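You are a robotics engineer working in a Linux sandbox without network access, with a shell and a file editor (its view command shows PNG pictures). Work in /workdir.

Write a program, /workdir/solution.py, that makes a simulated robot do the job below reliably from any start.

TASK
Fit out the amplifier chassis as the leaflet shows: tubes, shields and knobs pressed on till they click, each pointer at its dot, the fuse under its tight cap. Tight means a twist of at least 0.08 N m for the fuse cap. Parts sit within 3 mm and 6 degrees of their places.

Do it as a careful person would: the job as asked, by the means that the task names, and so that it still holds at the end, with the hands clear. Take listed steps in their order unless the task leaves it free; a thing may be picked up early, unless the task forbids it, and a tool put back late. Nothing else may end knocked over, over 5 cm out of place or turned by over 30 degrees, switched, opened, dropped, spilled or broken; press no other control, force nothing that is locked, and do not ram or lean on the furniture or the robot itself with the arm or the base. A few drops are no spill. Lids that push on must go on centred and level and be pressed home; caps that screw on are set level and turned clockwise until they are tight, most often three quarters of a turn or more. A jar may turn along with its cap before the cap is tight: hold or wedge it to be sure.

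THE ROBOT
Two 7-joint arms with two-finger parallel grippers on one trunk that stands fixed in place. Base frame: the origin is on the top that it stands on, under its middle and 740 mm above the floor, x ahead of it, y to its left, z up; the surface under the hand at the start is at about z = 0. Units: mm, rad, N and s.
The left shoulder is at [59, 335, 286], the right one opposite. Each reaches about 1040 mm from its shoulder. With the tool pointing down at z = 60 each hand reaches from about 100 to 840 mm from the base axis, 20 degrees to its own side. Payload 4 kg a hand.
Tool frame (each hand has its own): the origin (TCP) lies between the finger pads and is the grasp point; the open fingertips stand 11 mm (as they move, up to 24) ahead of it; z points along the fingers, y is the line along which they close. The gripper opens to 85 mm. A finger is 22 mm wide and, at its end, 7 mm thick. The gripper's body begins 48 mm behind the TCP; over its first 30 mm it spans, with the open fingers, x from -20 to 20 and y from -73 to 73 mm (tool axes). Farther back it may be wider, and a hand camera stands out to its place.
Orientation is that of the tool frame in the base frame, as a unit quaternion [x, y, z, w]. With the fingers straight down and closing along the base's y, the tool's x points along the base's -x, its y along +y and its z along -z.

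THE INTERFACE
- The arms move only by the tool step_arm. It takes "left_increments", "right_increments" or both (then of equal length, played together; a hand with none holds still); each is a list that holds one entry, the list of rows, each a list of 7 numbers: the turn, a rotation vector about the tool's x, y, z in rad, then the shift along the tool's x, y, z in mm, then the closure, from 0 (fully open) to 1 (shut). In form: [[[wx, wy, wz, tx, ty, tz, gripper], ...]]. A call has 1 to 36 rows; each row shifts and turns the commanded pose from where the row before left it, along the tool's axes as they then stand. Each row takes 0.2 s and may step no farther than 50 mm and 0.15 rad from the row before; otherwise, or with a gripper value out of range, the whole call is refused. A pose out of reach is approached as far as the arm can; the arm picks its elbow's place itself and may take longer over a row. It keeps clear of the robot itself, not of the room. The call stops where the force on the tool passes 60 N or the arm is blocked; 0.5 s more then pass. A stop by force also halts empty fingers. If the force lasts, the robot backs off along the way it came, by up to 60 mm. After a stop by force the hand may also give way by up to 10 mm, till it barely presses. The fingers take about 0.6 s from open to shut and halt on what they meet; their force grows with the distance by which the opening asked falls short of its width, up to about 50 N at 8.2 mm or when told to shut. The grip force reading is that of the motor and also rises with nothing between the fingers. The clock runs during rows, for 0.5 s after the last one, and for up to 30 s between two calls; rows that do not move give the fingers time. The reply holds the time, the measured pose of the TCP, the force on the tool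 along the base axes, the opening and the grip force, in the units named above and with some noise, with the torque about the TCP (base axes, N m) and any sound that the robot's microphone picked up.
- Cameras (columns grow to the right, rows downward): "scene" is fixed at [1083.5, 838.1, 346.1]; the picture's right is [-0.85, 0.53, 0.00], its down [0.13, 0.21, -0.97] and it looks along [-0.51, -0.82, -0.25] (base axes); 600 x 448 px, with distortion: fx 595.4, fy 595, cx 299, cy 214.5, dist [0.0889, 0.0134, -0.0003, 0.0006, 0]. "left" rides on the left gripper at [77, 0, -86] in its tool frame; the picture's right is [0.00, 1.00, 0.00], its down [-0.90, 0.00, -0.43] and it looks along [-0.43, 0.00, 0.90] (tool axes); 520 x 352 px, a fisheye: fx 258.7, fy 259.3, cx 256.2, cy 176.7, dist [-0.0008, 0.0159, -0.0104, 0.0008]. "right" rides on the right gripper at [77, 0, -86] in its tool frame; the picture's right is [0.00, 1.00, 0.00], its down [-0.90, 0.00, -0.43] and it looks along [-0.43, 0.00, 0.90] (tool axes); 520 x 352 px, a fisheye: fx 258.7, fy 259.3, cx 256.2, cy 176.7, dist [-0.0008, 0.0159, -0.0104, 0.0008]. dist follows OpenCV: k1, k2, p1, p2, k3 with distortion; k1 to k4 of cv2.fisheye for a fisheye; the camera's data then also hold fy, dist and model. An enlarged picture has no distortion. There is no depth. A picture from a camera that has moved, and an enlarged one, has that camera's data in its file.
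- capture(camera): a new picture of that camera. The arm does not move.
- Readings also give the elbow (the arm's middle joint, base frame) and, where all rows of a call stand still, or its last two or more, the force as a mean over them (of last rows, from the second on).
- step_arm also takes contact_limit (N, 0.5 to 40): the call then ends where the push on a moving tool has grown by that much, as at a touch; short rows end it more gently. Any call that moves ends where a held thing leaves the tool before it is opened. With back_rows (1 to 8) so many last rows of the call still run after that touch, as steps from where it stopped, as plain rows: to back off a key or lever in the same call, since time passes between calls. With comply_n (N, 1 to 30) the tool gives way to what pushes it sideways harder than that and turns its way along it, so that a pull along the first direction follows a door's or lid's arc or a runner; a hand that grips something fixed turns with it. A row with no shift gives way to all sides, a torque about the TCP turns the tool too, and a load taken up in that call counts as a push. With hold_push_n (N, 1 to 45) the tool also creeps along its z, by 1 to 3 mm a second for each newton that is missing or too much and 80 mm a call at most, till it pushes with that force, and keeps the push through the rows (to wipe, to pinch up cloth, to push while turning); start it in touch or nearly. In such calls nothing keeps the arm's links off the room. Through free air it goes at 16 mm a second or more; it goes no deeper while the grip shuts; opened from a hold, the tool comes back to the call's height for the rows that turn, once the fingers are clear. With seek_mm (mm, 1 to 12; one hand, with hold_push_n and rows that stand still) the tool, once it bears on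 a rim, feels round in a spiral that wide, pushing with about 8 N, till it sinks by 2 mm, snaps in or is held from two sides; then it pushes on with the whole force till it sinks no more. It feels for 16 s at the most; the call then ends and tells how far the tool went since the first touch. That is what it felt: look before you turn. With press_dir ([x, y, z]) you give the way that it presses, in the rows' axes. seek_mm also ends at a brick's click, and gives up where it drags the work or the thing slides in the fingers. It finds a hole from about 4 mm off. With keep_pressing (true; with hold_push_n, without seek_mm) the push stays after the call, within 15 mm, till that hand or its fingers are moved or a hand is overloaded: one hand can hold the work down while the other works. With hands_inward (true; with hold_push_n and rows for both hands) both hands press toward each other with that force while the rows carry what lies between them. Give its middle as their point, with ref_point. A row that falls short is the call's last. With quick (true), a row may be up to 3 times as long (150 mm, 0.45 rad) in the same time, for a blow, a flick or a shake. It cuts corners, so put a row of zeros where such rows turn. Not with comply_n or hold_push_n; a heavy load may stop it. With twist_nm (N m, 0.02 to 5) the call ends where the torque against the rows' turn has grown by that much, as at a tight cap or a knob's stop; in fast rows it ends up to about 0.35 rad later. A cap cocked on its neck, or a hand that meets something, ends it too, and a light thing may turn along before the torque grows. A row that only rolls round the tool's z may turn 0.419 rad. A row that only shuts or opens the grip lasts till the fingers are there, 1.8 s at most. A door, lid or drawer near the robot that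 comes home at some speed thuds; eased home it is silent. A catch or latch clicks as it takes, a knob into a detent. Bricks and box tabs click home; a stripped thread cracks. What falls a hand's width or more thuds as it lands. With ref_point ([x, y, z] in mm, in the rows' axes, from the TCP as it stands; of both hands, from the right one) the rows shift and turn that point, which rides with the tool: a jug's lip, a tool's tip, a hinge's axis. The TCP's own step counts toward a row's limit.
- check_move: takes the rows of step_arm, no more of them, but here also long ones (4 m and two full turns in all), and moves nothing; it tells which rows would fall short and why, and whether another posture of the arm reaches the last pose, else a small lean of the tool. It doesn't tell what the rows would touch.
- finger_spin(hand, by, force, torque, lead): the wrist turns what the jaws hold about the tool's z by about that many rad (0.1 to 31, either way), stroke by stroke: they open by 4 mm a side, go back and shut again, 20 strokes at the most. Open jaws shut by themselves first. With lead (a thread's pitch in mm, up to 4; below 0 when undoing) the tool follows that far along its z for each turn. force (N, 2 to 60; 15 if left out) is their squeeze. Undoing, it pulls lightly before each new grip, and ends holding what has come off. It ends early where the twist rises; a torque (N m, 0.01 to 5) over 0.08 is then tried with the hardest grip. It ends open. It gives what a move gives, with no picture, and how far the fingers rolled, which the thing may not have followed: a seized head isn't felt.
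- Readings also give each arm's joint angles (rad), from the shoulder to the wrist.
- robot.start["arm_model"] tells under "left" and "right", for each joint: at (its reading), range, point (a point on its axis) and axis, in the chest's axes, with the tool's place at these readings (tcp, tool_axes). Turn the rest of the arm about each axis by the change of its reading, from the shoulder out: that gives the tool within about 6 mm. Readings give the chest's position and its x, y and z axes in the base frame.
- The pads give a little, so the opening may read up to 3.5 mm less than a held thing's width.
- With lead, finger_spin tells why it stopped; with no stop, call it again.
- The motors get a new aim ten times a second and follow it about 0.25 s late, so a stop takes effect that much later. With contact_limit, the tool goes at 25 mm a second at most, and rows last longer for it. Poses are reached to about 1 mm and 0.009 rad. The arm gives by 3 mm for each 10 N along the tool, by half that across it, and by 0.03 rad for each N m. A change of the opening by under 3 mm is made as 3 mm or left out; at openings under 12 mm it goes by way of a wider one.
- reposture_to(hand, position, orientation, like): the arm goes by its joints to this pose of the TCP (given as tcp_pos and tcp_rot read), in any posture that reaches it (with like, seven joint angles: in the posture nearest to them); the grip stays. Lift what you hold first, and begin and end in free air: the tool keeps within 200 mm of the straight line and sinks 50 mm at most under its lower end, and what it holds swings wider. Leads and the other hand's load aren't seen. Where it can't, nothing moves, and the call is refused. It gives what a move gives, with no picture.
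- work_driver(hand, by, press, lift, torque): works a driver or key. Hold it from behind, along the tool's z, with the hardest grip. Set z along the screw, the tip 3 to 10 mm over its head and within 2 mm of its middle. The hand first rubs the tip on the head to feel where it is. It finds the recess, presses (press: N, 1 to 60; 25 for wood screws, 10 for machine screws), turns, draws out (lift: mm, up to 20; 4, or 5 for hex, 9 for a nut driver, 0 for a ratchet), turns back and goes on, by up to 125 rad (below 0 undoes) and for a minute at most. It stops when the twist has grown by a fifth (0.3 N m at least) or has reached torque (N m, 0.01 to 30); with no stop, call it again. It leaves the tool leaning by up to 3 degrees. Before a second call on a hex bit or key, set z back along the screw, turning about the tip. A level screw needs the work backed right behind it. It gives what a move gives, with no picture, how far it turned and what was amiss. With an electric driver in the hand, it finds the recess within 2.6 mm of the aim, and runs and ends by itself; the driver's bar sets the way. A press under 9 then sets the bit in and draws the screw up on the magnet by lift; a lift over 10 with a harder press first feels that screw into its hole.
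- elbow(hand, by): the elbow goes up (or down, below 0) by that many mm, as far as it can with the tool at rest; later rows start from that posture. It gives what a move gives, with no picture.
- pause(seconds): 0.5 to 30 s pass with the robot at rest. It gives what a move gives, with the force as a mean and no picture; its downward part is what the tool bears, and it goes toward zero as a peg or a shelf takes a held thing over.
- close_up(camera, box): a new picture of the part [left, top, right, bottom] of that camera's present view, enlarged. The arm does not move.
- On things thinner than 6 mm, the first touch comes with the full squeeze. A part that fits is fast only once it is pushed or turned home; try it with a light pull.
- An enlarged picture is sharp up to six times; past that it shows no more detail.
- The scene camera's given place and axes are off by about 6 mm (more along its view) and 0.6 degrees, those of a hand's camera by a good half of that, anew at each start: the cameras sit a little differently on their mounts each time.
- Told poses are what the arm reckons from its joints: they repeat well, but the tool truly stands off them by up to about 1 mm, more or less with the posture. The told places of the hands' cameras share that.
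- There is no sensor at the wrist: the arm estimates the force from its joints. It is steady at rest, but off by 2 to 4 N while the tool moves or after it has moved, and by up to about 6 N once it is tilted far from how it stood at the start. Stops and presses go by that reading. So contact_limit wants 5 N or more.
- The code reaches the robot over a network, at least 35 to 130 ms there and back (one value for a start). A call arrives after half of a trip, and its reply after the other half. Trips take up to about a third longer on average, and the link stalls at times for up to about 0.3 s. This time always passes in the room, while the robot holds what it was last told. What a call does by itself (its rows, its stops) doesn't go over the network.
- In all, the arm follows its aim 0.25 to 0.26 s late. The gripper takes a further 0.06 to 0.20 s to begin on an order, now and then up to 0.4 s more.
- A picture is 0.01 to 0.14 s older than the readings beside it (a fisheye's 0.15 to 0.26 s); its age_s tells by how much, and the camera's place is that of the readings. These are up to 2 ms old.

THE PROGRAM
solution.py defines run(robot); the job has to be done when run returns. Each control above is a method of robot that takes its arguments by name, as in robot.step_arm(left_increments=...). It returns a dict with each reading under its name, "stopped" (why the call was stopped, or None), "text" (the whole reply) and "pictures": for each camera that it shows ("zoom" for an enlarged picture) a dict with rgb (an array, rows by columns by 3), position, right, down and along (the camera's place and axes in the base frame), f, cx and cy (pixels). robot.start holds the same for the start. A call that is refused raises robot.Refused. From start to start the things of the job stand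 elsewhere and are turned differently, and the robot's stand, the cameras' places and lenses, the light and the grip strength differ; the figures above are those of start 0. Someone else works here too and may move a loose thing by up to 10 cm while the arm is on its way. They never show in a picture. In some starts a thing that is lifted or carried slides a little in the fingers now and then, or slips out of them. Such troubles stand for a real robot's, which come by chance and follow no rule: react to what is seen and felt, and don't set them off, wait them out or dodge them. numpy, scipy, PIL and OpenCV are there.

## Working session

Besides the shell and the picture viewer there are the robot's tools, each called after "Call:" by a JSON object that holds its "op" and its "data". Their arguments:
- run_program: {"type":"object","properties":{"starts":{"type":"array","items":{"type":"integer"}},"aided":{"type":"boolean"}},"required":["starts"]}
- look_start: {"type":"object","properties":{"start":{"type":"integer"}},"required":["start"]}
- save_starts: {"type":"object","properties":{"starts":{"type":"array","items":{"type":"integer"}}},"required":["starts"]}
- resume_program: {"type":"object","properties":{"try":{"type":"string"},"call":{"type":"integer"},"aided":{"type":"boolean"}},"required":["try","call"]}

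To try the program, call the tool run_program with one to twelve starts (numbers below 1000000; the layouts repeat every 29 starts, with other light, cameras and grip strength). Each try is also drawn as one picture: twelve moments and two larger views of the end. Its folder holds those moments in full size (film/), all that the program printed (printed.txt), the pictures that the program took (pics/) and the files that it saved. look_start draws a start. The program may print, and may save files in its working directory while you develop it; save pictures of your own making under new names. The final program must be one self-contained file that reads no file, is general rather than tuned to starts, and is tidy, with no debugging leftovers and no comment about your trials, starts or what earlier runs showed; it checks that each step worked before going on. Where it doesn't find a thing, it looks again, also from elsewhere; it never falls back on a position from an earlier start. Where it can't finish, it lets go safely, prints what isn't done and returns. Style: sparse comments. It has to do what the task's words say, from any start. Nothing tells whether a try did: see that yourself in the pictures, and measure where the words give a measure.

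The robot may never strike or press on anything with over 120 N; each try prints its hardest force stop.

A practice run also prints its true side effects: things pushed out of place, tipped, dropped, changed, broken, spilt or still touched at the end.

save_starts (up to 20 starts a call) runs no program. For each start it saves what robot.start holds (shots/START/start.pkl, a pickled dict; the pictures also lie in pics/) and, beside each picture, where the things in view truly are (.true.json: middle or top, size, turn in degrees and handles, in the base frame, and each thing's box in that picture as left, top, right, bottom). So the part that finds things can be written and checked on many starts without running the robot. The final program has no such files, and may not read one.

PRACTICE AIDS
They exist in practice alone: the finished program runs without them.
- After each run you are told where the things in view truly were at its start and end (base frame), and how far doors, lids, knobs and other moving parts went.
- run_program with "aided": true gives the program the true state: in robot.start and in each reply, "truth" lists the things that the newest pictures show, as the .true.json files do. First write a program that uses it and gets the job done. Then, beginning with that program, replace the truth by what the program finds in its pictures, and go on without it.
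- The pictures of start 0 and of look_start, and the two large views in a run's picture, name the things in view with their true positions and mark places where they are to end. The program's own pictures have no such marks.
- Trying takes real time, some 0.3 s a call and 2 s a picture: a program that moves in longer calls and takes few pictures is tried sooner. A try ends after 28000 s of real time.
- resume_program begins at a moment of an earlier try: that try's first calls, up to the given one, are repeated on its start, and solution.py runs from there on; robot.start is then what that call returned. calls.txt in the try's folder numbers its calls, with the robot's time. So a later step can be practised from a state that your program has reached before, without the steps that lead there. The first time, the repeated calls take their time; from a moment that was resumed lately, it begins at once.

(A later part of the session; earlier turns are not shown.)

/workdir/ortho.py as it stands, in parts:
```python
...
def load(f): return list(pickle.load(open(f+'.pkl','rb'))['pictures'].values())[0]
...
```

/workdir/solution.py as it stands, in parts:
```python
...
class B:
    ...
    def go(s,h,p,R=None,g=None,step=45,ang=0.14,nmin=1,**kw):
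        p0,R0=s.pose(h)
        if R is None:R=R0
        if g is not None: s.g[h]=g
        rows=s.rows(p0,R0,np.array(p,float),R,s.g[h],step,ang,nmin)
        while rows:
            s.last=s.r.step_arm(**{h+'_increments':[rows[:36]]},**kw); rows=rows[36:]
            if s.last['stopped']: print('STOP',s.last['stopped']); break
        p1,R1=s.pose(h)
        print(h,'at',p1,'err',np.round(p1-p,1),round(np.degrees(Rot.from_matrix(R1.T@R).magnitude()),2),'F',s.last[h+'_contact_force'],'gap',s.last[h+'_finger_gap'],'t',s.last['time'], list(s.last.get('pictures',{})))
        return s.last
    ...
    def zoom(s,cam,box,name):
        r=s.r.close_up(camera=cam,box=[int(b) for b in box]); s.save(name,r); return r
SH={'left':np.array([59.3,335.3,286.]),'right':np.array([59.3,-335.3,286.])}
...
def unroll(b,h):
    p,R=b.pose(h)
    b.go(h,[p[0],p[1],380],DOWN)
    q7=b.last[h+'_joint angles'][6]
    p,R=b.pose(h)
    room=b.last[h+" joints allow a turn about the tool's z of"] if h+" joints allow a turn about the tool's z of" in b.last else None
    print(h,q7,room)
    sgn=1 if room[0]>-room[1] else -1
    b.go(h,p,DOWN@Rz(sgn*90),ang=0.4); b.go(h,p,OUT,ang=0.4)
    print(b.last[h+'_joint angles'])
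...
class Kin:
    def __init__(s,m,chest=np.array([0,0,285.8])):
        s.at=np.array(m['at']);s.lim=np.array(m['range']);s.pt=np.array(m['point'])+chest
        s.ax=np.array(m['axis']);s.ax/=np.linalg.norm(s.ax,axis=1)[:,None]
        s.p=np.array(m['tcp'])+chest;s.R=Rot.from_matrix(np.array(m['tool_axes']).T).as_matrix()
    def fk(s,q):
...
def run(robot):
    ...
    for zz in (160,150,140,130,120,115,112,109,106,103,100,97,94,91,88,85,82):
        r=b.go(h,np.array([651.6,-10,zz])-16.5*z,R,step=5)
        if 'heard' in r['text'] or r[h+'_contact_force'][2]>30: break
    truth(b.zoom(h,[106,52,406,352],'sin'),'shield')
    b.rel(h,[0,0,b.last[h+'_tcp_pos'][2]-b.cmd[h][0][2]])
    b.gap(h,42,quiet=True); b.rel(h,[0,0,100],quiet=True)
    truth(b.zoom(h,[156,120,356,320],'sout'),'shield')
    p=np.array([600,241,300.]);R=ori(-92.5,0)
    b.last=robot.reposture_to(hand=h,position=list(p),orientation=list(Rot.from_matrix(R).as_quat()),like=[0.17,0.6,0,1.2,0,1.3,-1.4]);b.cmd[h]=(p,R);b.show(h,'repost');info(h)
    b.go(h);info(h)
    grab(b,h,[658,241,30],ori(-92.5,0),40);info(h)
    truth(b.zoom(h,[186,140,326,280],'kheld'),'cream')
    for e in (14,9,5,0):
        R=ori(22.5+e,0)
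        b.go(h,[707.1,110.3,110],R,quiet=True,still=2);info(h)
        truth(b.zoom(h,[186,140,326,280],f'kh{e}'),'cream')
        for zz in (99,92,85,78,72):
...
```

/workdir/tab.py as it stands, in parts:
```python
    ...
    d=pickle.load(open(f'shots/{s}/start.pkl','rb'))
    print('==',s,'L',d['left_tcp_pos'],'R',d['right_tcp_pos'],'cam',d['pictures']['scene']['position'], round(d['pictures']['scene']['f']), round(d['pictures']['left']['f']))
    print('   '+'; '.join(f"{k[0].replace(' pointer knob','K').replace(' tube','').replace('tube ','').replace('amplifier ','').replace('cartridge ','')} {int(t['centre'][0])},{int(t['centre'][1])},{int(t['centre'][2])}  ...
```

View /workdir/v/a.png

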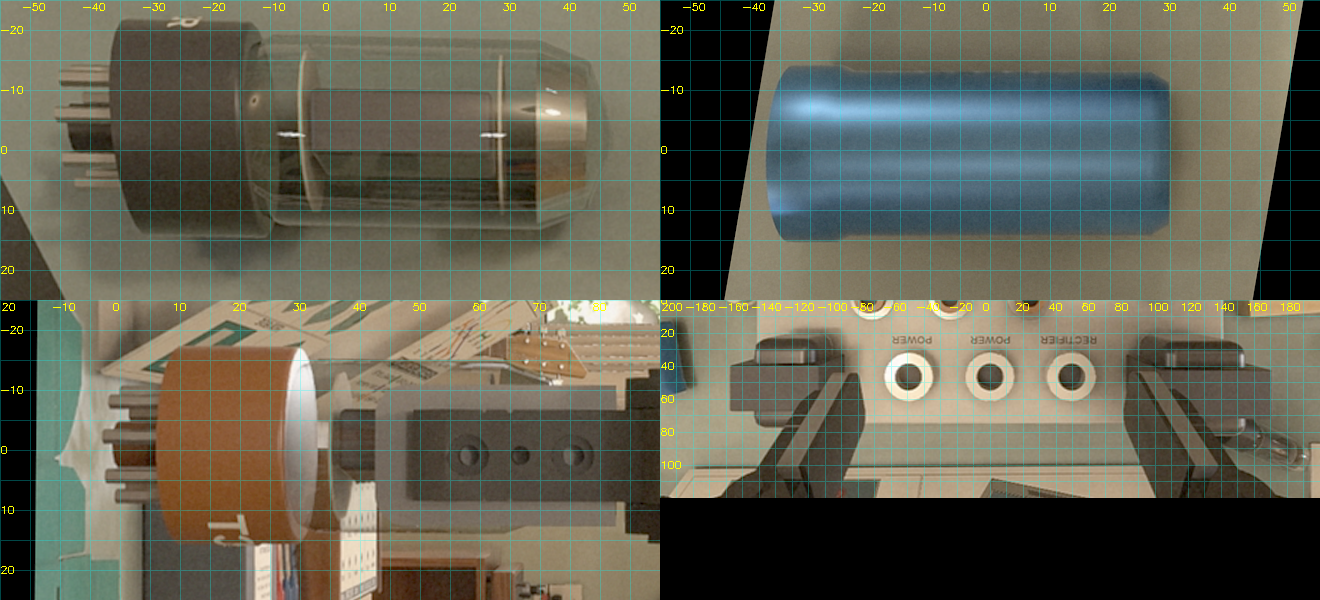

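View /workdir/v/b.png

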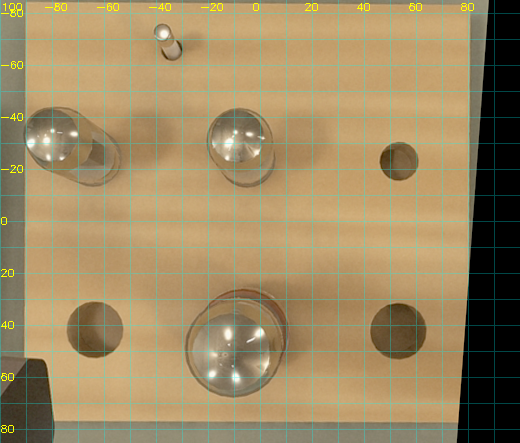

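```bash
cd /workdir
mkdir -p src dev; cat > src/10_geometry.py <<'E'
"""Fits out the tube amplifier chassis. Lengths in mm, angles in degrees unless named rad."""
import itertools
from dataclasses import dataclass, replace

import cv2
import numpy as np
from scipy import ndimage
from scipy.optimize import least_squares
from scipy.spatial.transform import Rotation

UP = np.array([0., 0., 1.])


class Trouble(Exception):
    """A step did not work out."""


# ---------------------------------------------------------------- geometry

def vec(*values):
    return np.array(values, float)


def norm(v):
    return np.linalg.norm(v, axis=-1)


def unit(v):
    return v / np.maximum(norm(v), 1e-9)[..., None]


def wrap(angle, period=360):
    return (angle + period / 2) % period - period / 2


def turn(axis, angle):
    return Rotation.from_rotvec(np.radians(angle)[..., None] * np.eye(3)['xyz'.index(axis)]).as_matrix()


def heading(v):
    return np.degrees(np.arctan2(v[..., 1], v[..., 0]))


def toward(angle):
    return turn('z', angle)[..., 0]


def lean(azimuth, tilt):
    """Tool axes: fingers down, leaning toward the azimuth; the camera is on top for tilt > 0."""
    return turn('z', azimuth) @ turn('y', -np.asarray(tilt)) @ np.diag([1., -1., -1.])


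def grid(*axes):
    return np.stack(np.meshgrid(*axes, indexing='ij'), -1).reshape(-1, len(axes)).astype(float)


@dataclass
class Pose:
    """One frame, or a stack of them."""
    p: np.ndarray
    R: np.ndarray

    def __matmul__(self, other):
        return Pose(self.p + (self.R @ other.p[..., None])[..., 0], self.R @ other.R)

    def __getitem__(self, index):
        return Pose(self.p[index], self.R[index])

    def __add__(self, shift):
        return Pose(self.p + shift, self.R)

    def inverse(self):
        back = np.swapaxes(self.R, -1, -2)
        return Pose(-(back @ self.p[..., None])[..., 0], back)

    def apply(self, points):
        return points @ np.swapaxes(self.R, -1, -2) + self.p[..., None, :]

    def at(self, x, y, z):
        return self.p + self.R @ vec(x, y, z)

    @property
    def z(self):
        return self.R[..., 2]

    @property
    def yaw(self):
        return heading(self.R[..., 0])


def placed(x, y, yaw=0., z=0.):
    return Pose(vec(x, y, z), turn('z', yaw))


class Box:
    def __init__(self, frame, xs, ys, zs):
        low, high = np.sort(vec(xs, ys, zs)).T
        self.frame = Pose(frame.at(*(low + high) / 2), frame.R)
        self.half = (high - low) / 2

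    def outside(self, local):
        return np.abs(local) - self.half

    def distance(self, points):
        d = self.outside((points - self.frame.p) @ self.frame.R)
        return norm(np.maximum(d, 0)) + np.minimum(d.max(-1), 0)

    def corners(self):
        return self.frame.apply(grid(*[(-h, h) for h in self.half]))


class Rod(Box):
    def __init__(self, frame, radius, zs):
        super().__init__(frame, (-radius, radius), (-radius, radius), zs)

    def outside(self, local):
        return np.stack([norm(local[..., :2]), np.abs(local[..., 2])], -1) - self.half[1:]


def clearance(centres, radii, solids, cap=25.):
    """Least distance, up to cap, of each set of balls (..., M, 3) from the solids and the bench."""
    least = np.minimum(centres[..., 2] - radii, cap)
    for solid in solids:
        near = norm(centres - solid.frame.p) - radii < norm(solid.half) + cap
        if near.any():
            gaps = solid.distance(centres[near]) - np.broadcast_to(radii, near.shape)[near]
            least[near] = np.minimum(least[near], gaps)
    return least.min(-1)


E
cat > src/20_arm.py <<'E'
# ---------------------------------------------------------------- arms

UPPER_ARM, FOREARM, HAND_LENGTH, REACH = 421., 314.4, 309.5, 725.
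OPEN = 85.


def fingertip(gap):
    """How far the fingertips stand ahead of the TCP."""
    return np.sqrt(57.5 ** 2 - (gap / 2 - 5.7) ** 2) - 33


def hand_balls(gap):
    """Centres and radii of balls that cover the hand, in tool axes."""
    h, tip = gap / 2, fingertip(gap)
    finger = [(x, h + 3.5, tip - z, 3.5) for x in (-8.3, 0, 8.3) for z in (2.7, 10, 18, 26, 34)]
    finger += [(x, h + 9, tip - z, 4.5) for x in (-4, 4) for z in (10, 20, 30)]
    finger += [(x, h + y, tip - z, 9) for x in (-10, 10) for y, z in ((8, 45), (23, 50))]
    for a in (1 / 3, 2 / 3, 1):
        finger += [(x, (1 - a) * (h + 23) + a * (50 + 0.3 * h), (1 - a) * (tip - 50) - a * (58 + 0.6 * h), 12)
                   for x in (-7, 7)]
        finger += [(x, (1 - a) * (h + 8) + a * 15, (1 - a) * (tip - 45) - a * 75, 11) for x in (-11, 11)]
    finger += [(0, 20, -85, 26), (60, 30, -155, 26)]
    balls = finger + [(x, -y, z, r) for x, y, z, r in finger]
    balls += [(0, 0, -66, 20), (82, 0, -97, 23), (52, 0, -114, 12), (60, 0, -155, 26)]
    balls += [(x, 0, -112, 30) for x in (-14, 14)] + [(0, 0, -z, 46) for z in (135, 170, 205, 240)]
    balls += [(0, 0, -275, 55), (0, 0, -HAND_LENGTH, 65)]
    balls = np.array(balls)
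    return balls[:, :3], balls[:, 3]


class Arm:
    def __init__(self, rig, side):
        self.rig, self.side = rig, side
        start = rig.robot.start
        model, chest = start['arm_model'][side], vec(*start['chest position'])
        self.zero, self.limits = vec(*model['at']), np.abs(model['range'])[:, 1]
        self.points, self.axes = model['point'] + chest, unit(np.array(model['axis']))
        self.tool = Pose(model['tcp'] + chest, Rotation.from_matrix(np.transpose(model['tool_axes'])).as_matrix())
        self.shoulder = vec(*self.points[0, :2], self.points[1, 2])
        self.aim, self.opening = self.pose, OPEN
        self.fisheye = start['pictures'][side]
        self.mount = self.pose.inverse() @ told_pose(self.fisheye)
        self.mount_error = np.zeros(6)

    def reading(self, name):
        return np.array(self.rig.reply[f'{self.side}_{name}'], float)

    @property
    def pose(self):
        return Pose(self.reading('tcp_pos'), Rotation.from_quat(self.reading('tcp_rot')).as_matrix())

    @property
    def camera(self):
        return self.mount @ nudge(self.mount_error)

    def azimuth(self, point):
        return heading(point - self.shoulder)

    def forward(self, q):
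        """Tool pose, joint points and joint axes at the joint angles q (..., 7) in rad."""
        frame, points, axes = Pose(np.zeros(3), np.eye(3)), [], []
        for point, axis, angle in zip(self.points, self.axes, np.moveaxis(q - self.zero, -1, 0)):
            R = Rotation.from_rotvec(angle[..., None] * axis).as_matrix()
            frame = frame @ Pose(point - R @ point, R)
            points.append(frame.at(*point))
            axes.append(frame.R @ axis)
        return frame @ self.tool, np.stack(points, -2), np.stack(axes, -2)

    def outline(self, tool):
        """Wrist, raised elbow and spare reach for tool poses."""
        wrist = tool.p - HAND_LENGTH * tool.z
        span, along = norm(wrist - self.shoulder), unit(wrist - self.shoulder)
        cos = np.clip((UPPER_ARM ** 2 + span ** 2 - FOREARM ** 2) / (2 * UPPER_ARM * span), -1, 1)[..., None]
        elbow = self.shoulder + UPPER_ARM * (cos * along + np.sqrt(1 - cos ** 2) * unit(UP - along * along[..., 2:]))
        bend = np.arccos(np.clip((unit(wrist - elbow) * tool.z).sum(-1), -1, 1))
        return wrist, elbow, np.minimum(np.minimum(REACH - span, span - 320), 300 * (self.limits[5] - 0.12 - bend))

    def solve(self, tool, spare=0.35):
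        """Joint angles for a tool pose with the elbow high and the wrist off its stops, or None."""
        wrist, elbow, slack = self.outline(tool)
        if slack < 0:
            return None
        upper, along = unit(elbow - self.shoulder), unit(wrist - self.shoulder)
        q = np.zeros(7)
        q[0] = np.radians(self.azimuth(wrist)) * self.axes[0, 2]
        q[1] = np.arctan2(upper @ toward(self.azimuth(wrist)), upper[2])
        q[3] = max(np.arccos(np.clip(upper @ unit(wrist - elbow), -1, 1)), 0.3)
        straight, _, axes = self.forward(q)
        F = np.c_[np.cross(axes[5], axes[4]), axes[5], axes[4]]
        M = F.T @ tool.R @ straight.R.T @ F
        sign = 1 if M[0, 2] > -0.2 * abs(M[1, 2]) else -1
        q[4:] = (np.arctan2(sign * M[1, 2], sign * M[0, 2]), sign * np.arccos(np.clip(M[2, 2], -1, 1)),
                 np.arctan2(sign * M[2, 1], -sign * M[2, 0]) * np.sign(axes[6] @ axes[4]))
        for swivel in (0, 20, -20, 35, -35):
            normal = Rotation.from_rotvec(np.radians(swivel) * along).apply(unit(np.cross(UP, along)))
            found = self.converge(q, tool, normal)
            if found is not None and (self.limits - np.abs(found) > [0.2, 0.1, 0.2, 0.1, 0.3, 0.1, spare]).all() \
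                    and abs(found[5]) > 0.25 and found[3] > 0.2:
                return found
        return None

    def converge(self, q, tool, normal):
        for _ in range(25):
            now, points, axes = self.forward(q)
            error = np.r_[(tool.p - now.p) / 300, Rotation.from_matrix(tool.R @ now.R.T).as_rotvec(),
                          (points[1] - points[3]) @ normal / 300]
            if norm(error) < 1e-3:
                return wrap(q, 2 * np.pi)
            J = np.r_[np.cross(axes, now.p - points).T / 300, axes.T,
                      [np.cross(axes, points[3] - points) @ normal / 300 * (np.arange(7) < 3)]]
            step = np.linalg.solve(J.T @ J + 1e-5 * np.eye(7), J.T @ error)
            q = q + step / max(1, np.abs(step).max() / 0.4)
        return None

    def room(self, tool, gap, solids, load=None, joints=None):
        """Clearance of hand, forearm and load (balls in tool axes) at the tool poses."""
        centres, radii = hand_balls(gap)
        if load is not None:
            centres, radii = np.r_[centres, load[0]], np.r_[radii, load[1]]
        wrist, elbow = joints or self.outline(tool)[:2]
        forearm = wrist[..., None, :] + np.linspace(0.15, 1, 7)[:, None] * (elbow - wrist)[..., None, :]
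        return clearance(np.concatenate([tool.apply(centres), forearm], -2), np.r_[radii, [65] * 7], solids)

    def follow(self, poses, still=0, **options):
        """Sends the aim through the poses; True if it got to the end."""
        rows, closure = [], float(np.clip(1 - self.opening / OPEN, 0, 1))
        for pose in poses:
            step = self.aim.inverse() @ pose
            rows.append([*Rotation.from_matrix(step.R).as_rotvec().tolist(), *step.p.tolist(), closure])
            self.aim = pose
        rows += [[0.] * 6 + [closure]] * still
        for first in range(0, len(rows), 36):
            reply = self.rig.call('step_arm', **{f'{self.side}_increments': [rows[first:first + 36]]}, **options)
            if reply['stopped'] or 'as far as the arm can' in reply['text']:
                self.aim = self.pose
                return False
        return True

    def move(self, goal, step=20., still=0, **options):
        start = self.aim
        swing = Rotation.from_matrix(start.R.T @ goal.R).as_rotvec()
        count = int(max(norm(goal.p - start.p) / step, norm(swing) / 0.12)) + 1
        return self.follow([Pose(start.p + a * (goal.p - start.p), start.R @ Rotation.from_rotvec(a * swing).as_matrix())
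                            for a in np.arange(1, count + 1) / count], still, **options)

    def grip(self, gap):
        self.opening = gap
        self.follow([], still=1)
        return float(self.reading('finger_gap'))

    def swing_is_clear(self, a, b, solids, load):
        q = np.linspace(a, b, int(np.abs(b - a).max() / 0.03) + 3)
        tool, points, _ = self.forward(q)
        room = self.room(tool, float(self.reading('finger_gap')), solids, load, (points[:, 5], points[:, 3]))
        away = np.minimum(np.abs(q - a).max(1), np.abs(q - b).max(1))
        return (room >= np.minimum(min(room[0], room[-1]) - 2 + 60 * away, 18)).all()

    def raised(self, tool, height):
        """Joint angles at about that height over the pose, drawn in as far as the reach demands."""
        inward = -toward(self.azimuth(tool.p))
        for back in range(0, 300, 30):
            q = self.solve(tool + max(height - tool.p[2], 0) * UP + back * inward)
            if q is not None:
                return q
        return None

    def travel(self, goal, solids, load=None):
        """Goes by the joints to the goal, over whatever is in the way."""
        start, end = self.reading('joint angles'), self.solve(goal)
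        if end is None:
            raise Trouble('a pose is out of reach')
        for height in (0, 160, 220, 280, 350, 430):
            a, b = (self.raised(tool, height) if tool.p[2] < height else None for tool in (self.pose, goal))
            for via in ([a], [b], [a, b]):
                path = [start] + [q for q in via if q is not None] + [end]
                if all(self.swing_is_clear(*leg, solids, load) for leg in zip(path, path[1:])):
                    for leg in zip(path, path[1:]):
                        self.swing(*leg, goal if leg[1] is end else None)
                    return
        raise Trouble('no free way for the arm')

    def swing(self, a, b, goal=None):
        way = self.forward(np.linspace(a, b, 21))[0]
        bulge = norm(way.p - np.linspace(way.p[0], way.p[-1], 21)).max()
        if bulge > 150 or way.p[:, 2].min() < way.p[[0, -1], 2].min() - 35:
            self.swing(a, (a + b) / 2)
            self.swing((a + b) / 2, b, goal)
            return
        goal = goal or way[-1]
        reply = self.rig.call('reposture_to', hand=self.side, position=goal.p.tolist(),
                              orientation=Rotation.from_matrix(goal.R).as_quat().tolist(), like=b.tolist())
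        if reply['stopped'] or norm(self.pose.p - goal.p) > 5:
            self.aim = self.pose
            raise Trouble('the arm was held up on its way')
        self.aim = goal

    def look(self, centre=None, radius=None):
        """A picture from this hand: all of it, or enlarged to a ball round the centre."""
        if centre is None:
            return View(self.rig.call('capture', camera=self.side)['pictures'][self.side], self)
        eye = self.pose @ self.camera
        rim = centre + radius * vec((1, 0, 0), (-1, 0, 0), (0, 1, 0), (0, -1, 0)) @ eye.R.T
        pixels = project(self.fisheye, eye, rim)
        size = self.fisheye['rgb'].shape[1::-1]
        low = np.clip(pixels.min(0), 0, np.subtract(size, 40))
        box = np.r_[low, np.clip(pixels.max(0), low + 40, size)]
        return View(self.rig.call('close_up', camera=self.side, box=box.round().astype(int).tolist())['pictures']['zoom'],
                    self)


class Rig:
    """The robot, its latest readings and what it has heard."""

    def __init__(self, robot):
        self.robot, self.reply, self.sounds = robot, robot.start, []
        self.arms = [Arm(self, 'left'), Arm(self, 'right')]

    def call(self, name, **arguments):
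        try:
            reply = getattr(self.robot, name)(**arguments)
        except self.robot.Refused as refusal:
            raise Trouble(f'{name} was refused: {refusal}') from None
        if 'left_tcp_pos' in reply:
            self.reply = reply
        self.sounds += [line for line in reply['text'].splitlines() if line.startswith('heard')]
        return reply


E
cat > src/30_view.py <<'E'
# ---------------------------------------------------------------- pictures

def told_pose(picture):
    R = np.c_[picture['right'], picture['down'], picture['along']]
    return Pose(vec(*picture['position']), Rotation.from_matrix(R).as_matrix())


def nudge(error):
    """A small displacement: three shifts, then three turns in degrees."""
    return Pose(error[:3], Rotation.from_rotvec(np.radians(error[3:])).as_matrix())


def project(lens, eye, points):
    local = (points - eye.p) @ eye.R
    flat, depth = local[..., :2], local[..., 2:]
    if lens.get('model') == 'fisheye':
        angle = np.arctan2(norm(flat)[..., None], depth)
        flat = unit(flat) * angle * np.polyval([*lens['dist'][::-1], 1], np.minimum(angle, 1.3) ** 2)
    else:
        flat = flat / np.maximum(depth, 1)
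    return flat * [lens['f'], lens.get('fy', lens['f'])] + [lens['cx'], lens['cy']]


def sample(image, pixels):
    pixels = np.clip(pixels, -1e4, 1e4).astype(np.float32)
    return cv2.remap(image, pixels[..., 0], pixels[..., 1], cv2.INTER_LINEAR, borderMode=cv2.BORDER_REPLICATE)


class View:
    def __init__(self, picture, arm):
        self.lens, self.arm, self.told = picture, arm, told_pose(picture)
        self.image = cv2.GaussianBlur(picture['rgb'].astype(np.float32), (0, 0), 0.6)
        self.free = np.ones(self.image.shape[:2], np.uint8)
        self.free[[0, 1, -2, -1]] = self.free[:, [0, 1, -2, -1]] = 0
        self.mask_fingers(float(arm.reading('finger_gap')))

    @property
    def eye(self):
        return self.told @ nudge(self.arm.mount_error)

    @property
    def tool(self):
        return self.told @ self.arm.mount.inverse()

    def project(self, points):
        return project(self.lens, self.eye, points)

    def mask_fingers(self, gap):
        h, tip, slack = gap / 2, fingertip(gap), 1 if self.arm.mount_error.any() else 6
        blocks = [(11, h, h + 8, tip, tip - 38), (8, h, h + 14, tip - 5, tip - 38), (20, h - 2, h + 36, tip - 36, -75),
                  (20, 0, h, -47, -75)]
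        for (x, near, far, front, back), side in itertools.product(blocks, (-1, 1)):
            corners = grid(np.linspace(-x - slack, x + slack, 3), side * np.linspace(near - slack, far + slack, 3),
                           np.linspace(back, front + slack, 3))
            outline = cv2.convexHull(self.project(self.tool.apply(corners)).round().astype(np.int32))
            cv2.fillConvexPoly(self.free, outline, 0)

    def shows(self, points, solids=()):
        """Which points are in the picture with nothing in front of them."""
        pixels = self.project(points).round().astype(int)
        rows, columns = self.free.shape
        seen = self.free[pixels[..., 1].clip(0, rows - 1), pixels[..., 0].clip(0, columns - 1)] > 0
        for solid in solids:
            eye = (self.eye.p - solid.frame.p) @ solid.frame.R
            ray = (points - self.eye.p) @ solid.frame.R + 1e-9
            a, b = (-solid.half - eye) / ray, (solid.half - eye) / ray
            enter, leave = np.minimum(a, b).max(-1), np.maximum(a, b).min(-1)
            seen &= (enter > leave) | (enter > 0.999) | (leave < 0)
        return seen

    def find_edges(self, points, outward, tangents, tints, reach):
        """Looks across model edges for the strongest step; a tint is the colour step outward, or zero for any.

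        Returns the strengths, the pixels found and the picture's directions across the edges.
        """
        pixels = self.project(points)
        along = unit(self.project(points + 0.1 * tangents) - pixels)
        across = along[:, ::-1] * [1, -1]
        across *= np.sign(((self.project(points + 0.1 * outward) - pixels) * across).sum(1) + 1e-12)[:, None]
        span = np.maximum(reach * self.lens['f'] / norm(points - self.eye.p), 2)
        count = 2 * int(min(span.max(), 30)) + 5
        offsets = span[:, None] * np.linspace(-1, 1, count)
        line = pixels[:, None] + offsets[..., None] * across[:, None]
        profile = sum(sample(self.image, line + shift * along[:, None]) for shift in (-1, 0, 1)) / 3
        pitch = offsets[:, 1] - offsets[:, 0]
        step = np.gradient(profile, axis=1) / (pitch[:, None, None] * (profile.mean((1, 2), keepdims=True) + 25))
        strength = np.where(tints.any(1)[:, None], np.einsum('nkc,nc->nk', step, unit(tints)), norm(step))
        best, rows = strength[:, 1:-1].argmax(1) + 1, np.arange(len(points))
        before, peak, after = (strength[rows, best + k] for k in (-1, 0, 1))
        fine = np.clip(0.5 * (after - before) / np.maximum(2 * peak - before - after, 1e-6), -1, 1)
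        found = pixels + (offsets[rows, best] + fine * pitch)[:, None] * across
        return np.where(peak >= np.maximum(before, after), peak, 0), found, across


class Sheet:
    """A level raster over the bench: rows run along x, columns along y."""

    def __init__(self, xs, ys, pitch):
        self.pitch, self.origin = pitch, vec(xs[0], ys[0])
        self.xy = np.stack(np.meshgrid(np.arange(*xs, pitch), np.arange(*ys, pitch), indexing='ij'), -1)

    def points(self, z):
        return np.dstack([self.xy, np.full(self.xy.shape[:2], z)])

    def render(self, view, z):
        return sample(view.image, view.project(self.points(z)))


def opponents(rgb):
    """Log brightness, red against green, blue against yellow."""
    r, g, b = np.moveaxis(np.log(np.asarray(rgb, np.float32) + 12), -1, 0)
    return np.stack([(r + g + b) / 3, r - g, b - (r + g) / 2], -1)


def best_match(image, draw, radius, sheet, yaws):
    """Score and pose of the best match of a pattern; draw(x, y) gives its channels and where it counts."""
    steps = np.arange(-int(radius / sheet.pitch), int(radius / sheet.pitch) + 1) * sheet.pitch
    x, y = np.meshgrid(steps, steps, indexing='ij')
    border = len(steps) // 2
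    image = cv2.copyMakeBorder(image.astype(np.float32), *[border] * 4, cv2.BORDER_REPLICATE)
    best = (-1, None)
    for yaw in yaws:
        c, s, _ = toward(yaw)
        pattern, mask = draw(c * x + s * y, c * y - s * x)
        score = cv2.matchTemplate(image, pattern.astype(np.float32), cv2.TM_CCOEFF_NORMED, mask=mask.astype(np.uint8))
        score[~(np.abs(score) <= 1)] = -1
        cell = np.unravel_index(score.argmax(), score.shape)
        if score[cell] > best[0]:
            best = (score[cell], placed(*sheet.xy[cell], yaw))
    return best


E
cat > src/40_chassis.py <<'E'
# ---------------------------------------------------------------- the chassis
# Its frame: origin on the bench under the middle of the row of small sockets, x toward the knobs.

DECK = 54.
OCTALS = [(-58, -60), (-58, 0), (-58, 60)]
NOVALS = [(0, -30), (0, 30), (0, 90)]
SHAFTS = [(56, -90), (56, -30), (56, 30), (56, 90)]
DOTS = [(32.5, y) for _, y in SHAFTS]
HOLDER = (10, -125)
BRIGHTER, DARKER, REDDER = (1, 1, 1), (-1, -1, -1), (1, -0.5, -0.5)


def chassis_solids(frame):
    solids = [Box(frame, (-96, 95), (-180, 180), (0, DECK))]
    for side in (-1, 1):
        solids += [Box(frame, (-70, -42), (95 * side, 168 * side), (0, 115)),
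                   Box(frame, (-86, -24), (104 * side, 155 * side), (0, 111))]
    for places, radius, top in ((OCTALS, 18, 66), (NOVALS, 11.5, 63.5), (SHAFTS, 3.2, 70.5), ([HOLDER], 11, 75)):
        solids += [Rod(frame @ placed(*place), radius, (DECK - 1, top)) for place in places]
    return solids


def draw_chassis(x, y):
    rgb = np.full(x.shape + (3,), (120, 120, 90))
    rgb[(np.abs(x) < 95) & (np.abs(y) < 180)] = (165, 140, 105)
    rgb[(np.abs(x - 57) < 31) & (np.abs(y) < 174)] = (85, 90, 80)
    rgb[(np.abs(x + 56) < 28) & (np.abs(np.abs(y) - 132) < 34)] = (60, 48, 38)
    dark = (50, 38, 28)
    for places, radius, colour in ((OCTALS, 18, (220, 195, 150)), (OCTALS, 10, dark), (NOVALS, 11.5, (150, 85, 42)),
                                   (NOVALS, 6.5, dark), (SHAFTS[:1], 17.5, (190, 60, 40)), (SHAFTS[1:3], 17.5, (75, 60, 48)),
                                   (SHAFTS[3:], 17.5, (220, 180, 115)), ([HOLDER], 11, dark)):
        for a, b in places:
            rgb[np.hypot(x - a, y - b) < radius] = colour
    return cv2.GaussianBlur(opponents(rgb) * [1, 2, 2], (0, 0), 0.8), (np.abs(x) < 102) & (np.abs(y) < 186)


def spot_chassis(view):
    sheet = Sheet((400, 900), (view.eye.p[1] - 520, view.eye.p[1] + 520), 5)
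    score, rough = best_match(opponents(sheet.render(view, DECK + 4)) * [1, 2, 2], draw_chassis, 215, sheet,
                              range(0, 360, 8))
    sheet = Sheet(rough.p[0] + vec(-230, 230), rough.p[1] + vec(-230, 230), 2.5)
    return best_match(opponents(sheet.render(view, DECK + 4)) * [1, 2, 2], draw_chassis, 215, sheet,
                      rough.yaw + np.arange(-6, 6.1, 1.5))


def chassis_edges():
    """Points, outward directions and colour steps of the deck's edges, in the chassis frame."""
    edges = []
    for places, radius, z, tint in ((DOTS, 3.5, DECK, DARKER), (SHAFTS[:1], 17.5, DECK, np.negative(REDDER)),
                                    (SHAFTS[1:3], 17.5, DECK, (0, 1, 1)), (SHAFTS[3:], 17.5, DECK, DARKER),
                                    (OCTALS, 10, 65.6, BRIGHTER), (NOVALS, 6.65, 63.4, (1, 0.4, 0.1))):
        ways = toward(np.arange(0, 360, 15 if radius > 5 else 22.5))
        edges += [(vec(*place, z) + radius * way, way, tint) for place in places for way in ways]
    for side in (-1, 1):
        edges += [((57 + side * 30.93, y, DECK), (side, 0, 0), BRIGHTER) for y in np.linspace(-168, 168, 36)]
        edges += [((x, side * 173.8, DECK), (0, side, 0), BRIGHTER) for x in np.linspace(31, 83, 8)]
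    return [np.array(column, float) for column in zip(*edges)]


def match_chassis(view, frame, reach, solids):
    """Deck points whose edges were found, those pixels and the directions across them."""
    local, outward, tints = chassis_edges()
    points, outward = frame.apply(local), outward @ frame.R.T
    strength, pixels, across = view.find_edges(points, outward, np.cross(UP, outward), tints, reach)
    seen = view.shows(points + UP, solids)
    good = seen & (strength > 0.035)
    return local[good], pixels[good], across[good], seen.sum()


def fit_chassis(view, frame, solids=(), reaches=(4, 2.5, 1.2, 0.8)):
    """The chassis frame as this view shows it, and the share of its visible edges that agree."""
    for reach in reaches:
        local, pixels, across, seen = match_chassis(view, frame, reach, solids)
        if len(local) < 30:
            return frame, 0.
        scale = norm(frame.apply(local) - view.eye.p) / view.lens['f']

        def moved(v):
            return frame @ placed(v[0], v[1], v[3], v[2])

        def misses(v):
            miss = ((view.project(moved(v).apply(local)) - pixels) * across).sum(1) * scale
            return np.r_[miss, 0.15 * moved(v).p[2], 0.02 * v]

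        fit = least_squares(misses, np.zeros(4), loss='cauchy', f_scale=reach / 4)
        frame = moved(fit.x)
    return frame, (np.abs(fit.fun[:-5]) < 0.5).sum() / seen


def calibrate(arm, views, frame, solids):
    """Finds how the hand's camera sits on its mount from views of the chassis; returns the chassis frame."""
    matches = []
    for view in views:
        seen, share = fit_chassis(view, frame, solids, (9, 6, 4, 2.5, 1.2))
        if share > 0.45:
            matches.append((view, *match_chassis(view, seen, 1, solids)[:3]))
    if len(matches) < 3:
        raise Trouble('too few clear views of the chassis')

    def misses(v):
        chassis, shifts = frame @ placed(*v[6:9]), v[9:].reshape(-1, 3)
        terms = [0.3 * v[:3] / 4, 0.3 * v[3:6] / 0.4, 0.3 * shifts.ravel() / 0.4]
        for (view, local, pixels, across), shift in zip(matches, shifts):
            eye = view.told @ nudge(v[:6]) + shift
            miss = ((project(view.lens, eye, chassis.apply(local)) - pixels) * across).sum(1)
            terms.append(0.3 * np.arcsinh(miss / 0.3) / 3)
        return np.concatenate(terms)

    fit = least_squares(misses, np.r_[arm.mount_error, np.zeros(3 + 3 * len(matches))])
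    arm.mount_error = fit.x[:6]
    return frame @ placed(*fit.x[6:9])


E
cat > build.py <<'E'
import glob,sys
src=''.join(open(f).read() for f in sorted(glob.glob('/workdir/src/*.py')))
open('/workdir/core.py','w').write(src)
for f in sys.argv[1:]: src+='\n\n'+open('/workdir/dev/'+f+'.py').read()
open('/workdir/solution.py','w').write(src.rstrip()+'\n')
E
cat > dev/hooks.py <<'E'
import pickle as _pk
_n=[0];_look=Arm.look
def look(self,*a,**k):
    v=_look(self,*a,**k);_n[0]+=1
    import inspect
    tag=inspect.stack()[1].function
    _pk.dump(dict(pic=v.lens,side=self.side,gap=float(self.reading('finger_gap')),err=self.mount_error,mount=(self.mount.p,self.mount.R),tag=tag,truth=self.rig.last_truth,note=getattr(self.rig,'note',None)),open(f'v{_n[0]:03d}.pkl','wb'))
    v.n=_n[0]
    return v
Arm.look=look
_call=Rig.call
def call(self,name,**k):
    r=_call(self,name,**k);self.last_truth=r.get('truth');self.count=getattr(self,'count',0)+1
    extra=[l[:160] for l in r['text'].split('\n') if not l.startswith(('left_','right_','time','chest','taken')) and 'joints allow' not in l and 'times; it' not in l]
    if name in('step_arm','reposture_to','finger_spin'):
        h=k.get('hand') or ('left' if 'left_increments' in k else 'right');a=self.arms[h=='right']
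        q=r[h+'_joint angles']
        with open('moves.txt','a') as f: print(self.count,name[:4],h[0],r['time'],r[h+'_tcp_pos'],'e',(a.pose.p-(a.aim.p if name=='step_arm' else k.get('position',a.aim.p))).round(1).tolist(),'F',r[h+'_contact_force'],'Mz',round(float(a.pose.z@r[h+'_moment']),2),'gap',r[h+'_finger_gap'],'q',[round(x,1) for x in q],('dq',round(float(np.abs(np.subtract(q,k['like'])).max()),2)) if 'like' in k else '',extra or '',file=f)
    if extra: print('  call',self.count,extra)
    return r
Rig.call=call
E
cat > dev/survey.py <<'E'
def vantage(arm,target,dist,solids,opts):
    for az,tilt in opts:
        R=lean(arm.azimuth(target)+az,tilt);tool=Pose(np.zeros(3),R);cam=tool@arm.camera
        tool=tool+(target-dist*cam.z-cam.p)
        if arm.room(tool,OPEN,solids)>15 and arm.solve(tool) is not None:
            return tool
def run(robot):
    rig=Rig(robot);L,Rt=rig.arms
    high=[Box(placed(0,0),(250,1200),(-1200,1200),(0,285))]
    for a in rig.arms: a.move(a.aim+max(0,390-a.aim.p[2])*UP,40)
    Rt.travel(Pose(vec(330,-520,420),lean(-30,10)),high)
    def view(arm,target,dist,opts,radius=None):
        t=vantage(arm,target,dist,high,opts)
        if t is None: print('no vantage',target);return
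        arm.travel(t,high);arm.follow([],still=1)
        return arm.look() if radius is None else arm.look(target,radius)
    v=view(L,vec(650,260,0),470,[(10,25)])
    score,C=spot_chassis(v);print('chassis',score,C.p,C.yaw)
    opts=[(0,t) for t in (25,32,40,48,55)]
    v=view(L,C.p,450,opts,260)
    score,C=spot_chassis(v);print('chassis',score,C.p,C.yaw)
    C,share=fit_chassis(v,C,chassis_solids(C)[1:5]);print(C.p,C.yaw,share)
    C.p[2]=0
    for dx,dy in((60,330),(-130,370)):
        v=view(L,C.p+vec(dx,dy,0),440,opts,270);L.look()
    arm=L if C.p[1]>250 else Rt
    if arm is Rt: L.travel(Pose(vec(330,520,420),lean(30,10)),high)
    for dx,dy in((0,-230),(0,-420)):
        v=view(arm,C.p+vec(dx,dy,0),450,opts,270);arm.look()
E
python3 build.py hooks survey; python3 - <<'E'
import pickle,time
from core import *
class Rb:
    start=pickle.load(open('shots/0/start.pkl','rb'))
rig=Rig(Rb());rng=np.random.default_rng(0)
for a in rig.arms:
    n=ok=0;t=time.time()
    for i in range(300):
        T=Pose(vec(rng.uniform(400,800),rng.uniform(-300,300)+a.shoulder[1],rng.uniform(20,350)),lean(rng.uniform(-180,180),rng.uniform(-55,55)))
        if a.outline(T)[2]>0:
            n+=1;q=a.solve(T);ok+=q is not None
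    print(a.side,n,ok,(time.time()-t)/n,a.mount.p,a.solve(Pose(vec(600,a.shoulder[1]+100,50),lean(10,20))).round(2))
E
```

```text
left 205 203 0.0012866648232064597 [ 77.2   0.3 -85.5] [ 0.16  0.75  0.52  1.88 -1.05  0.4   0.95]
right 214 213 0.0012269031221621505 [ 76.7  -0.4 -85.3] [-0.15  0.78 -0.5   1.85  1.04  0.39 -0.93]
```

Call:
{"op": "run_program", "data": {"starts": [0,28], "aided": true}}

```text
start 0: the program ran to its end; ended at 41 s after 26 calls; force stops 0; side effects: none; picture: runs/011_start0/film.png
truly, at the start (base frame, mm): amplifier chassis middle [650.0, 20.0, 58.0], turned 90.0 degrees; cartridge fuse middle [780.0, -250.0, 22.0], turned 94.0 degrees; rectifier tube middle [676.0, -287.0, 48.0], turned 94.0 degrees; power tube middle [598.0, -337.0, 16.0], turned 10.0 degrees; power tube middle [528.0, -212.0, 16.0], turned -38.0 degrees; preamp tube middle [634.0, -436.0, 11.0], turned -4.0 degrees; preamp tube middle [740.0, -282.0, 41.0], turned 94.0 degrees; preamp tube middle [737.0, -224.0, 41.0], turned 94.0 degrees; tube shield middle [598.0, 308.0, 15.0], turned 10.0 degrees; tube shield middle [480.0, 364.0, 15.0], turned 76.0 degrees; tube shield middle [619.0, 379.0, 15.0], turned 113.0 degrees; fuse cap middle [749.0, 384.0, 12.0], turned 29.0 degrees; red pointer knob middle [671.0, 302.0, 9.0], turned 108.0 degrees; black pointer knob middle [725.0, 329.0, 9.0], turned 171.0 degrees; black pointer knob middle [517.0, 433.0, 9.0], turned 12.0 degrees; cream pointer knob middle [658.0, 241.0, 9.0], turned -25.0 degrees
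truly, at the end (base frame, mm): amplifier chassis middle [650.0, 20.0, 58.0], turned 90.0 degrees; cartridge fuse middle [780.0, -250.0, 22.0], turned 94.0 degrees; rectifier tube middle [676.0, -287.0, 48.0], turned 94.0 degrees; power tube middle [598.0, -337.0, 16.0], turned 10.0 degrees; power tube middle [528.0, -212.0, 16.0], turned -38.0 degrees; preamp tube middle [634.0, -436.0, 11.0], turned -4.0 degrees; preamp tube middle [740.0, -282.0, 41.0], turned 94.0 degrees; preamp tube middle [737.0, -224.0, 41.0], turned 94.0 degrees; tube shield middle [598.0, 308.0, 15.0], turned 10.0 degrees; tube shield middle [480.0, 364.0, 15.0], turned 76.0 degrees; tube shield middle [619.0, 379.0, 15.0], turned 113.0 degrees; fuse cap middle [749.0, 384.0, 12.0], turned 29.0 degrees; red pointer knob middle [671.0, 302.0, 9.0], turned 108.0 degrees; black pointer knob middle [725.0, 329.0, 9.0], turned 171.0 degrees; black pointer knob middle [517.0, 433.0, 9.0], turned 12.0 degrees; cream pointer knob middle [658.0, 241.0, 9.0], turned -25.0 degrees
chassis 0.741462 [645.   20.7   0. ] 0.0
chassis 0.736724 [645.   21.8   0. ] 0.0
[646.58949048  21.38350952  -3.01675393] -0.33450929695823267 0.9948051948051948

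start 28: the program ran to its end; ended at 40 s after 25 calls; force stops 0; side effects: none; picture: runs/011_start28/film.png
truly, at the start (base frame, mm): amplifier chassis middle [558.0, 520.0, 58.0], turned -91.0 degrees; cartridge fuse middle [672.0, 244.0, 22.0], turned 90.0 degrees; rectifier tube middle [565.0, 215.0, 48.0], turned 90.0 degrees; power tube middle [506.0, 112.0, 16.0], turned -168.0 degrees; power tube middle [461.0, 267.0, 16.0], turned 13.0 degrees; preamp tube middle [652.0, 82.0, 11.0], turned -131.0 degrees; preamp tube middle [630.0, 215.0, 41.0], turned 90.0 degrees; preamp tube middle [630.0, 273.0, 41.0], turned 90.0 degrees; tube shield middle [521.0, 736.0, 32.0], turned 81.0 degrees; tube shield middle [461.0, 821.0, 32.0], turned 77.0 degrees; tube shield middle [444.0, 885.0, 15.0], turned -15.0 degrees; fuse cap middle [674.0, 846.0, 12.0], turned -109.0 degrees; red pointer knob middle [695.0, 737.0, 9.0], turned 144.0 degrees; black pointer knob middle [692.0, 634.0, 9.0], turned 93.0 degrees; black pointer knob middle [559.0, 872.0, 9.0], turned 177.0 degrees; cream pointer knob middle [587.0, 800.0, 9.0], turned 37.0 degrees
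truly, at the end (base frame, mm): amplifier chassis middle [558.0, 520.0, 58.0], turned -91.0 degrees; cartridge fuse middle [672.0, 244.0, 22.0], turned 90.0 degrees; rectifier tube middle [565.0, 215.0, 48.0], turned 90.0 degrees; power tube middle [506.0, 112.0, 16.0], turned -168.0 degrees; power tube middle [461.0, 267.0, 16.0], turned 13.0 degrees; preamp tube middle [652.0, 82.0, 11.0], turned -131.0 degrees; preamp tube middle [630.0, 215.0, 41.0], turned 90.0 degrees; preamp tube middle [630.0, 273.0, 41.0], turned 90.0 degrees; tube shield middle [521.0, 736.0, 32.0], turned 81.0 degrees; tube shield middle [461.0, 821.0, 32.0], turned 77.0 degrees; tube shield middle [444.0, 885.0, 15.0], turned -15.0 degrees; fuse cap middle [674.0, 846.0, 12.0], turned -109.0 degrees; red pointer knob middle [695.0, 737.0, 9.0], turned 144.0 degrees; black pointer knob middle [692.0, 634.0, 9.0], turned 93.0 degrees; black pointer knob middle [559.0, 872.0, 9.0], turned 177.0 degrees; cream pointer knob middle [587.0, 800.0, 9.0], turned 37.0 degrees
chassis 0.56336844 [560.  521.6   0. ] -179.50000000000003
chassis 0.66384745 [557.5 521.9   0. ] 179.0
[555.4644682  522.00001198  -3.64339143] 178.77697014889557 0.968
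```

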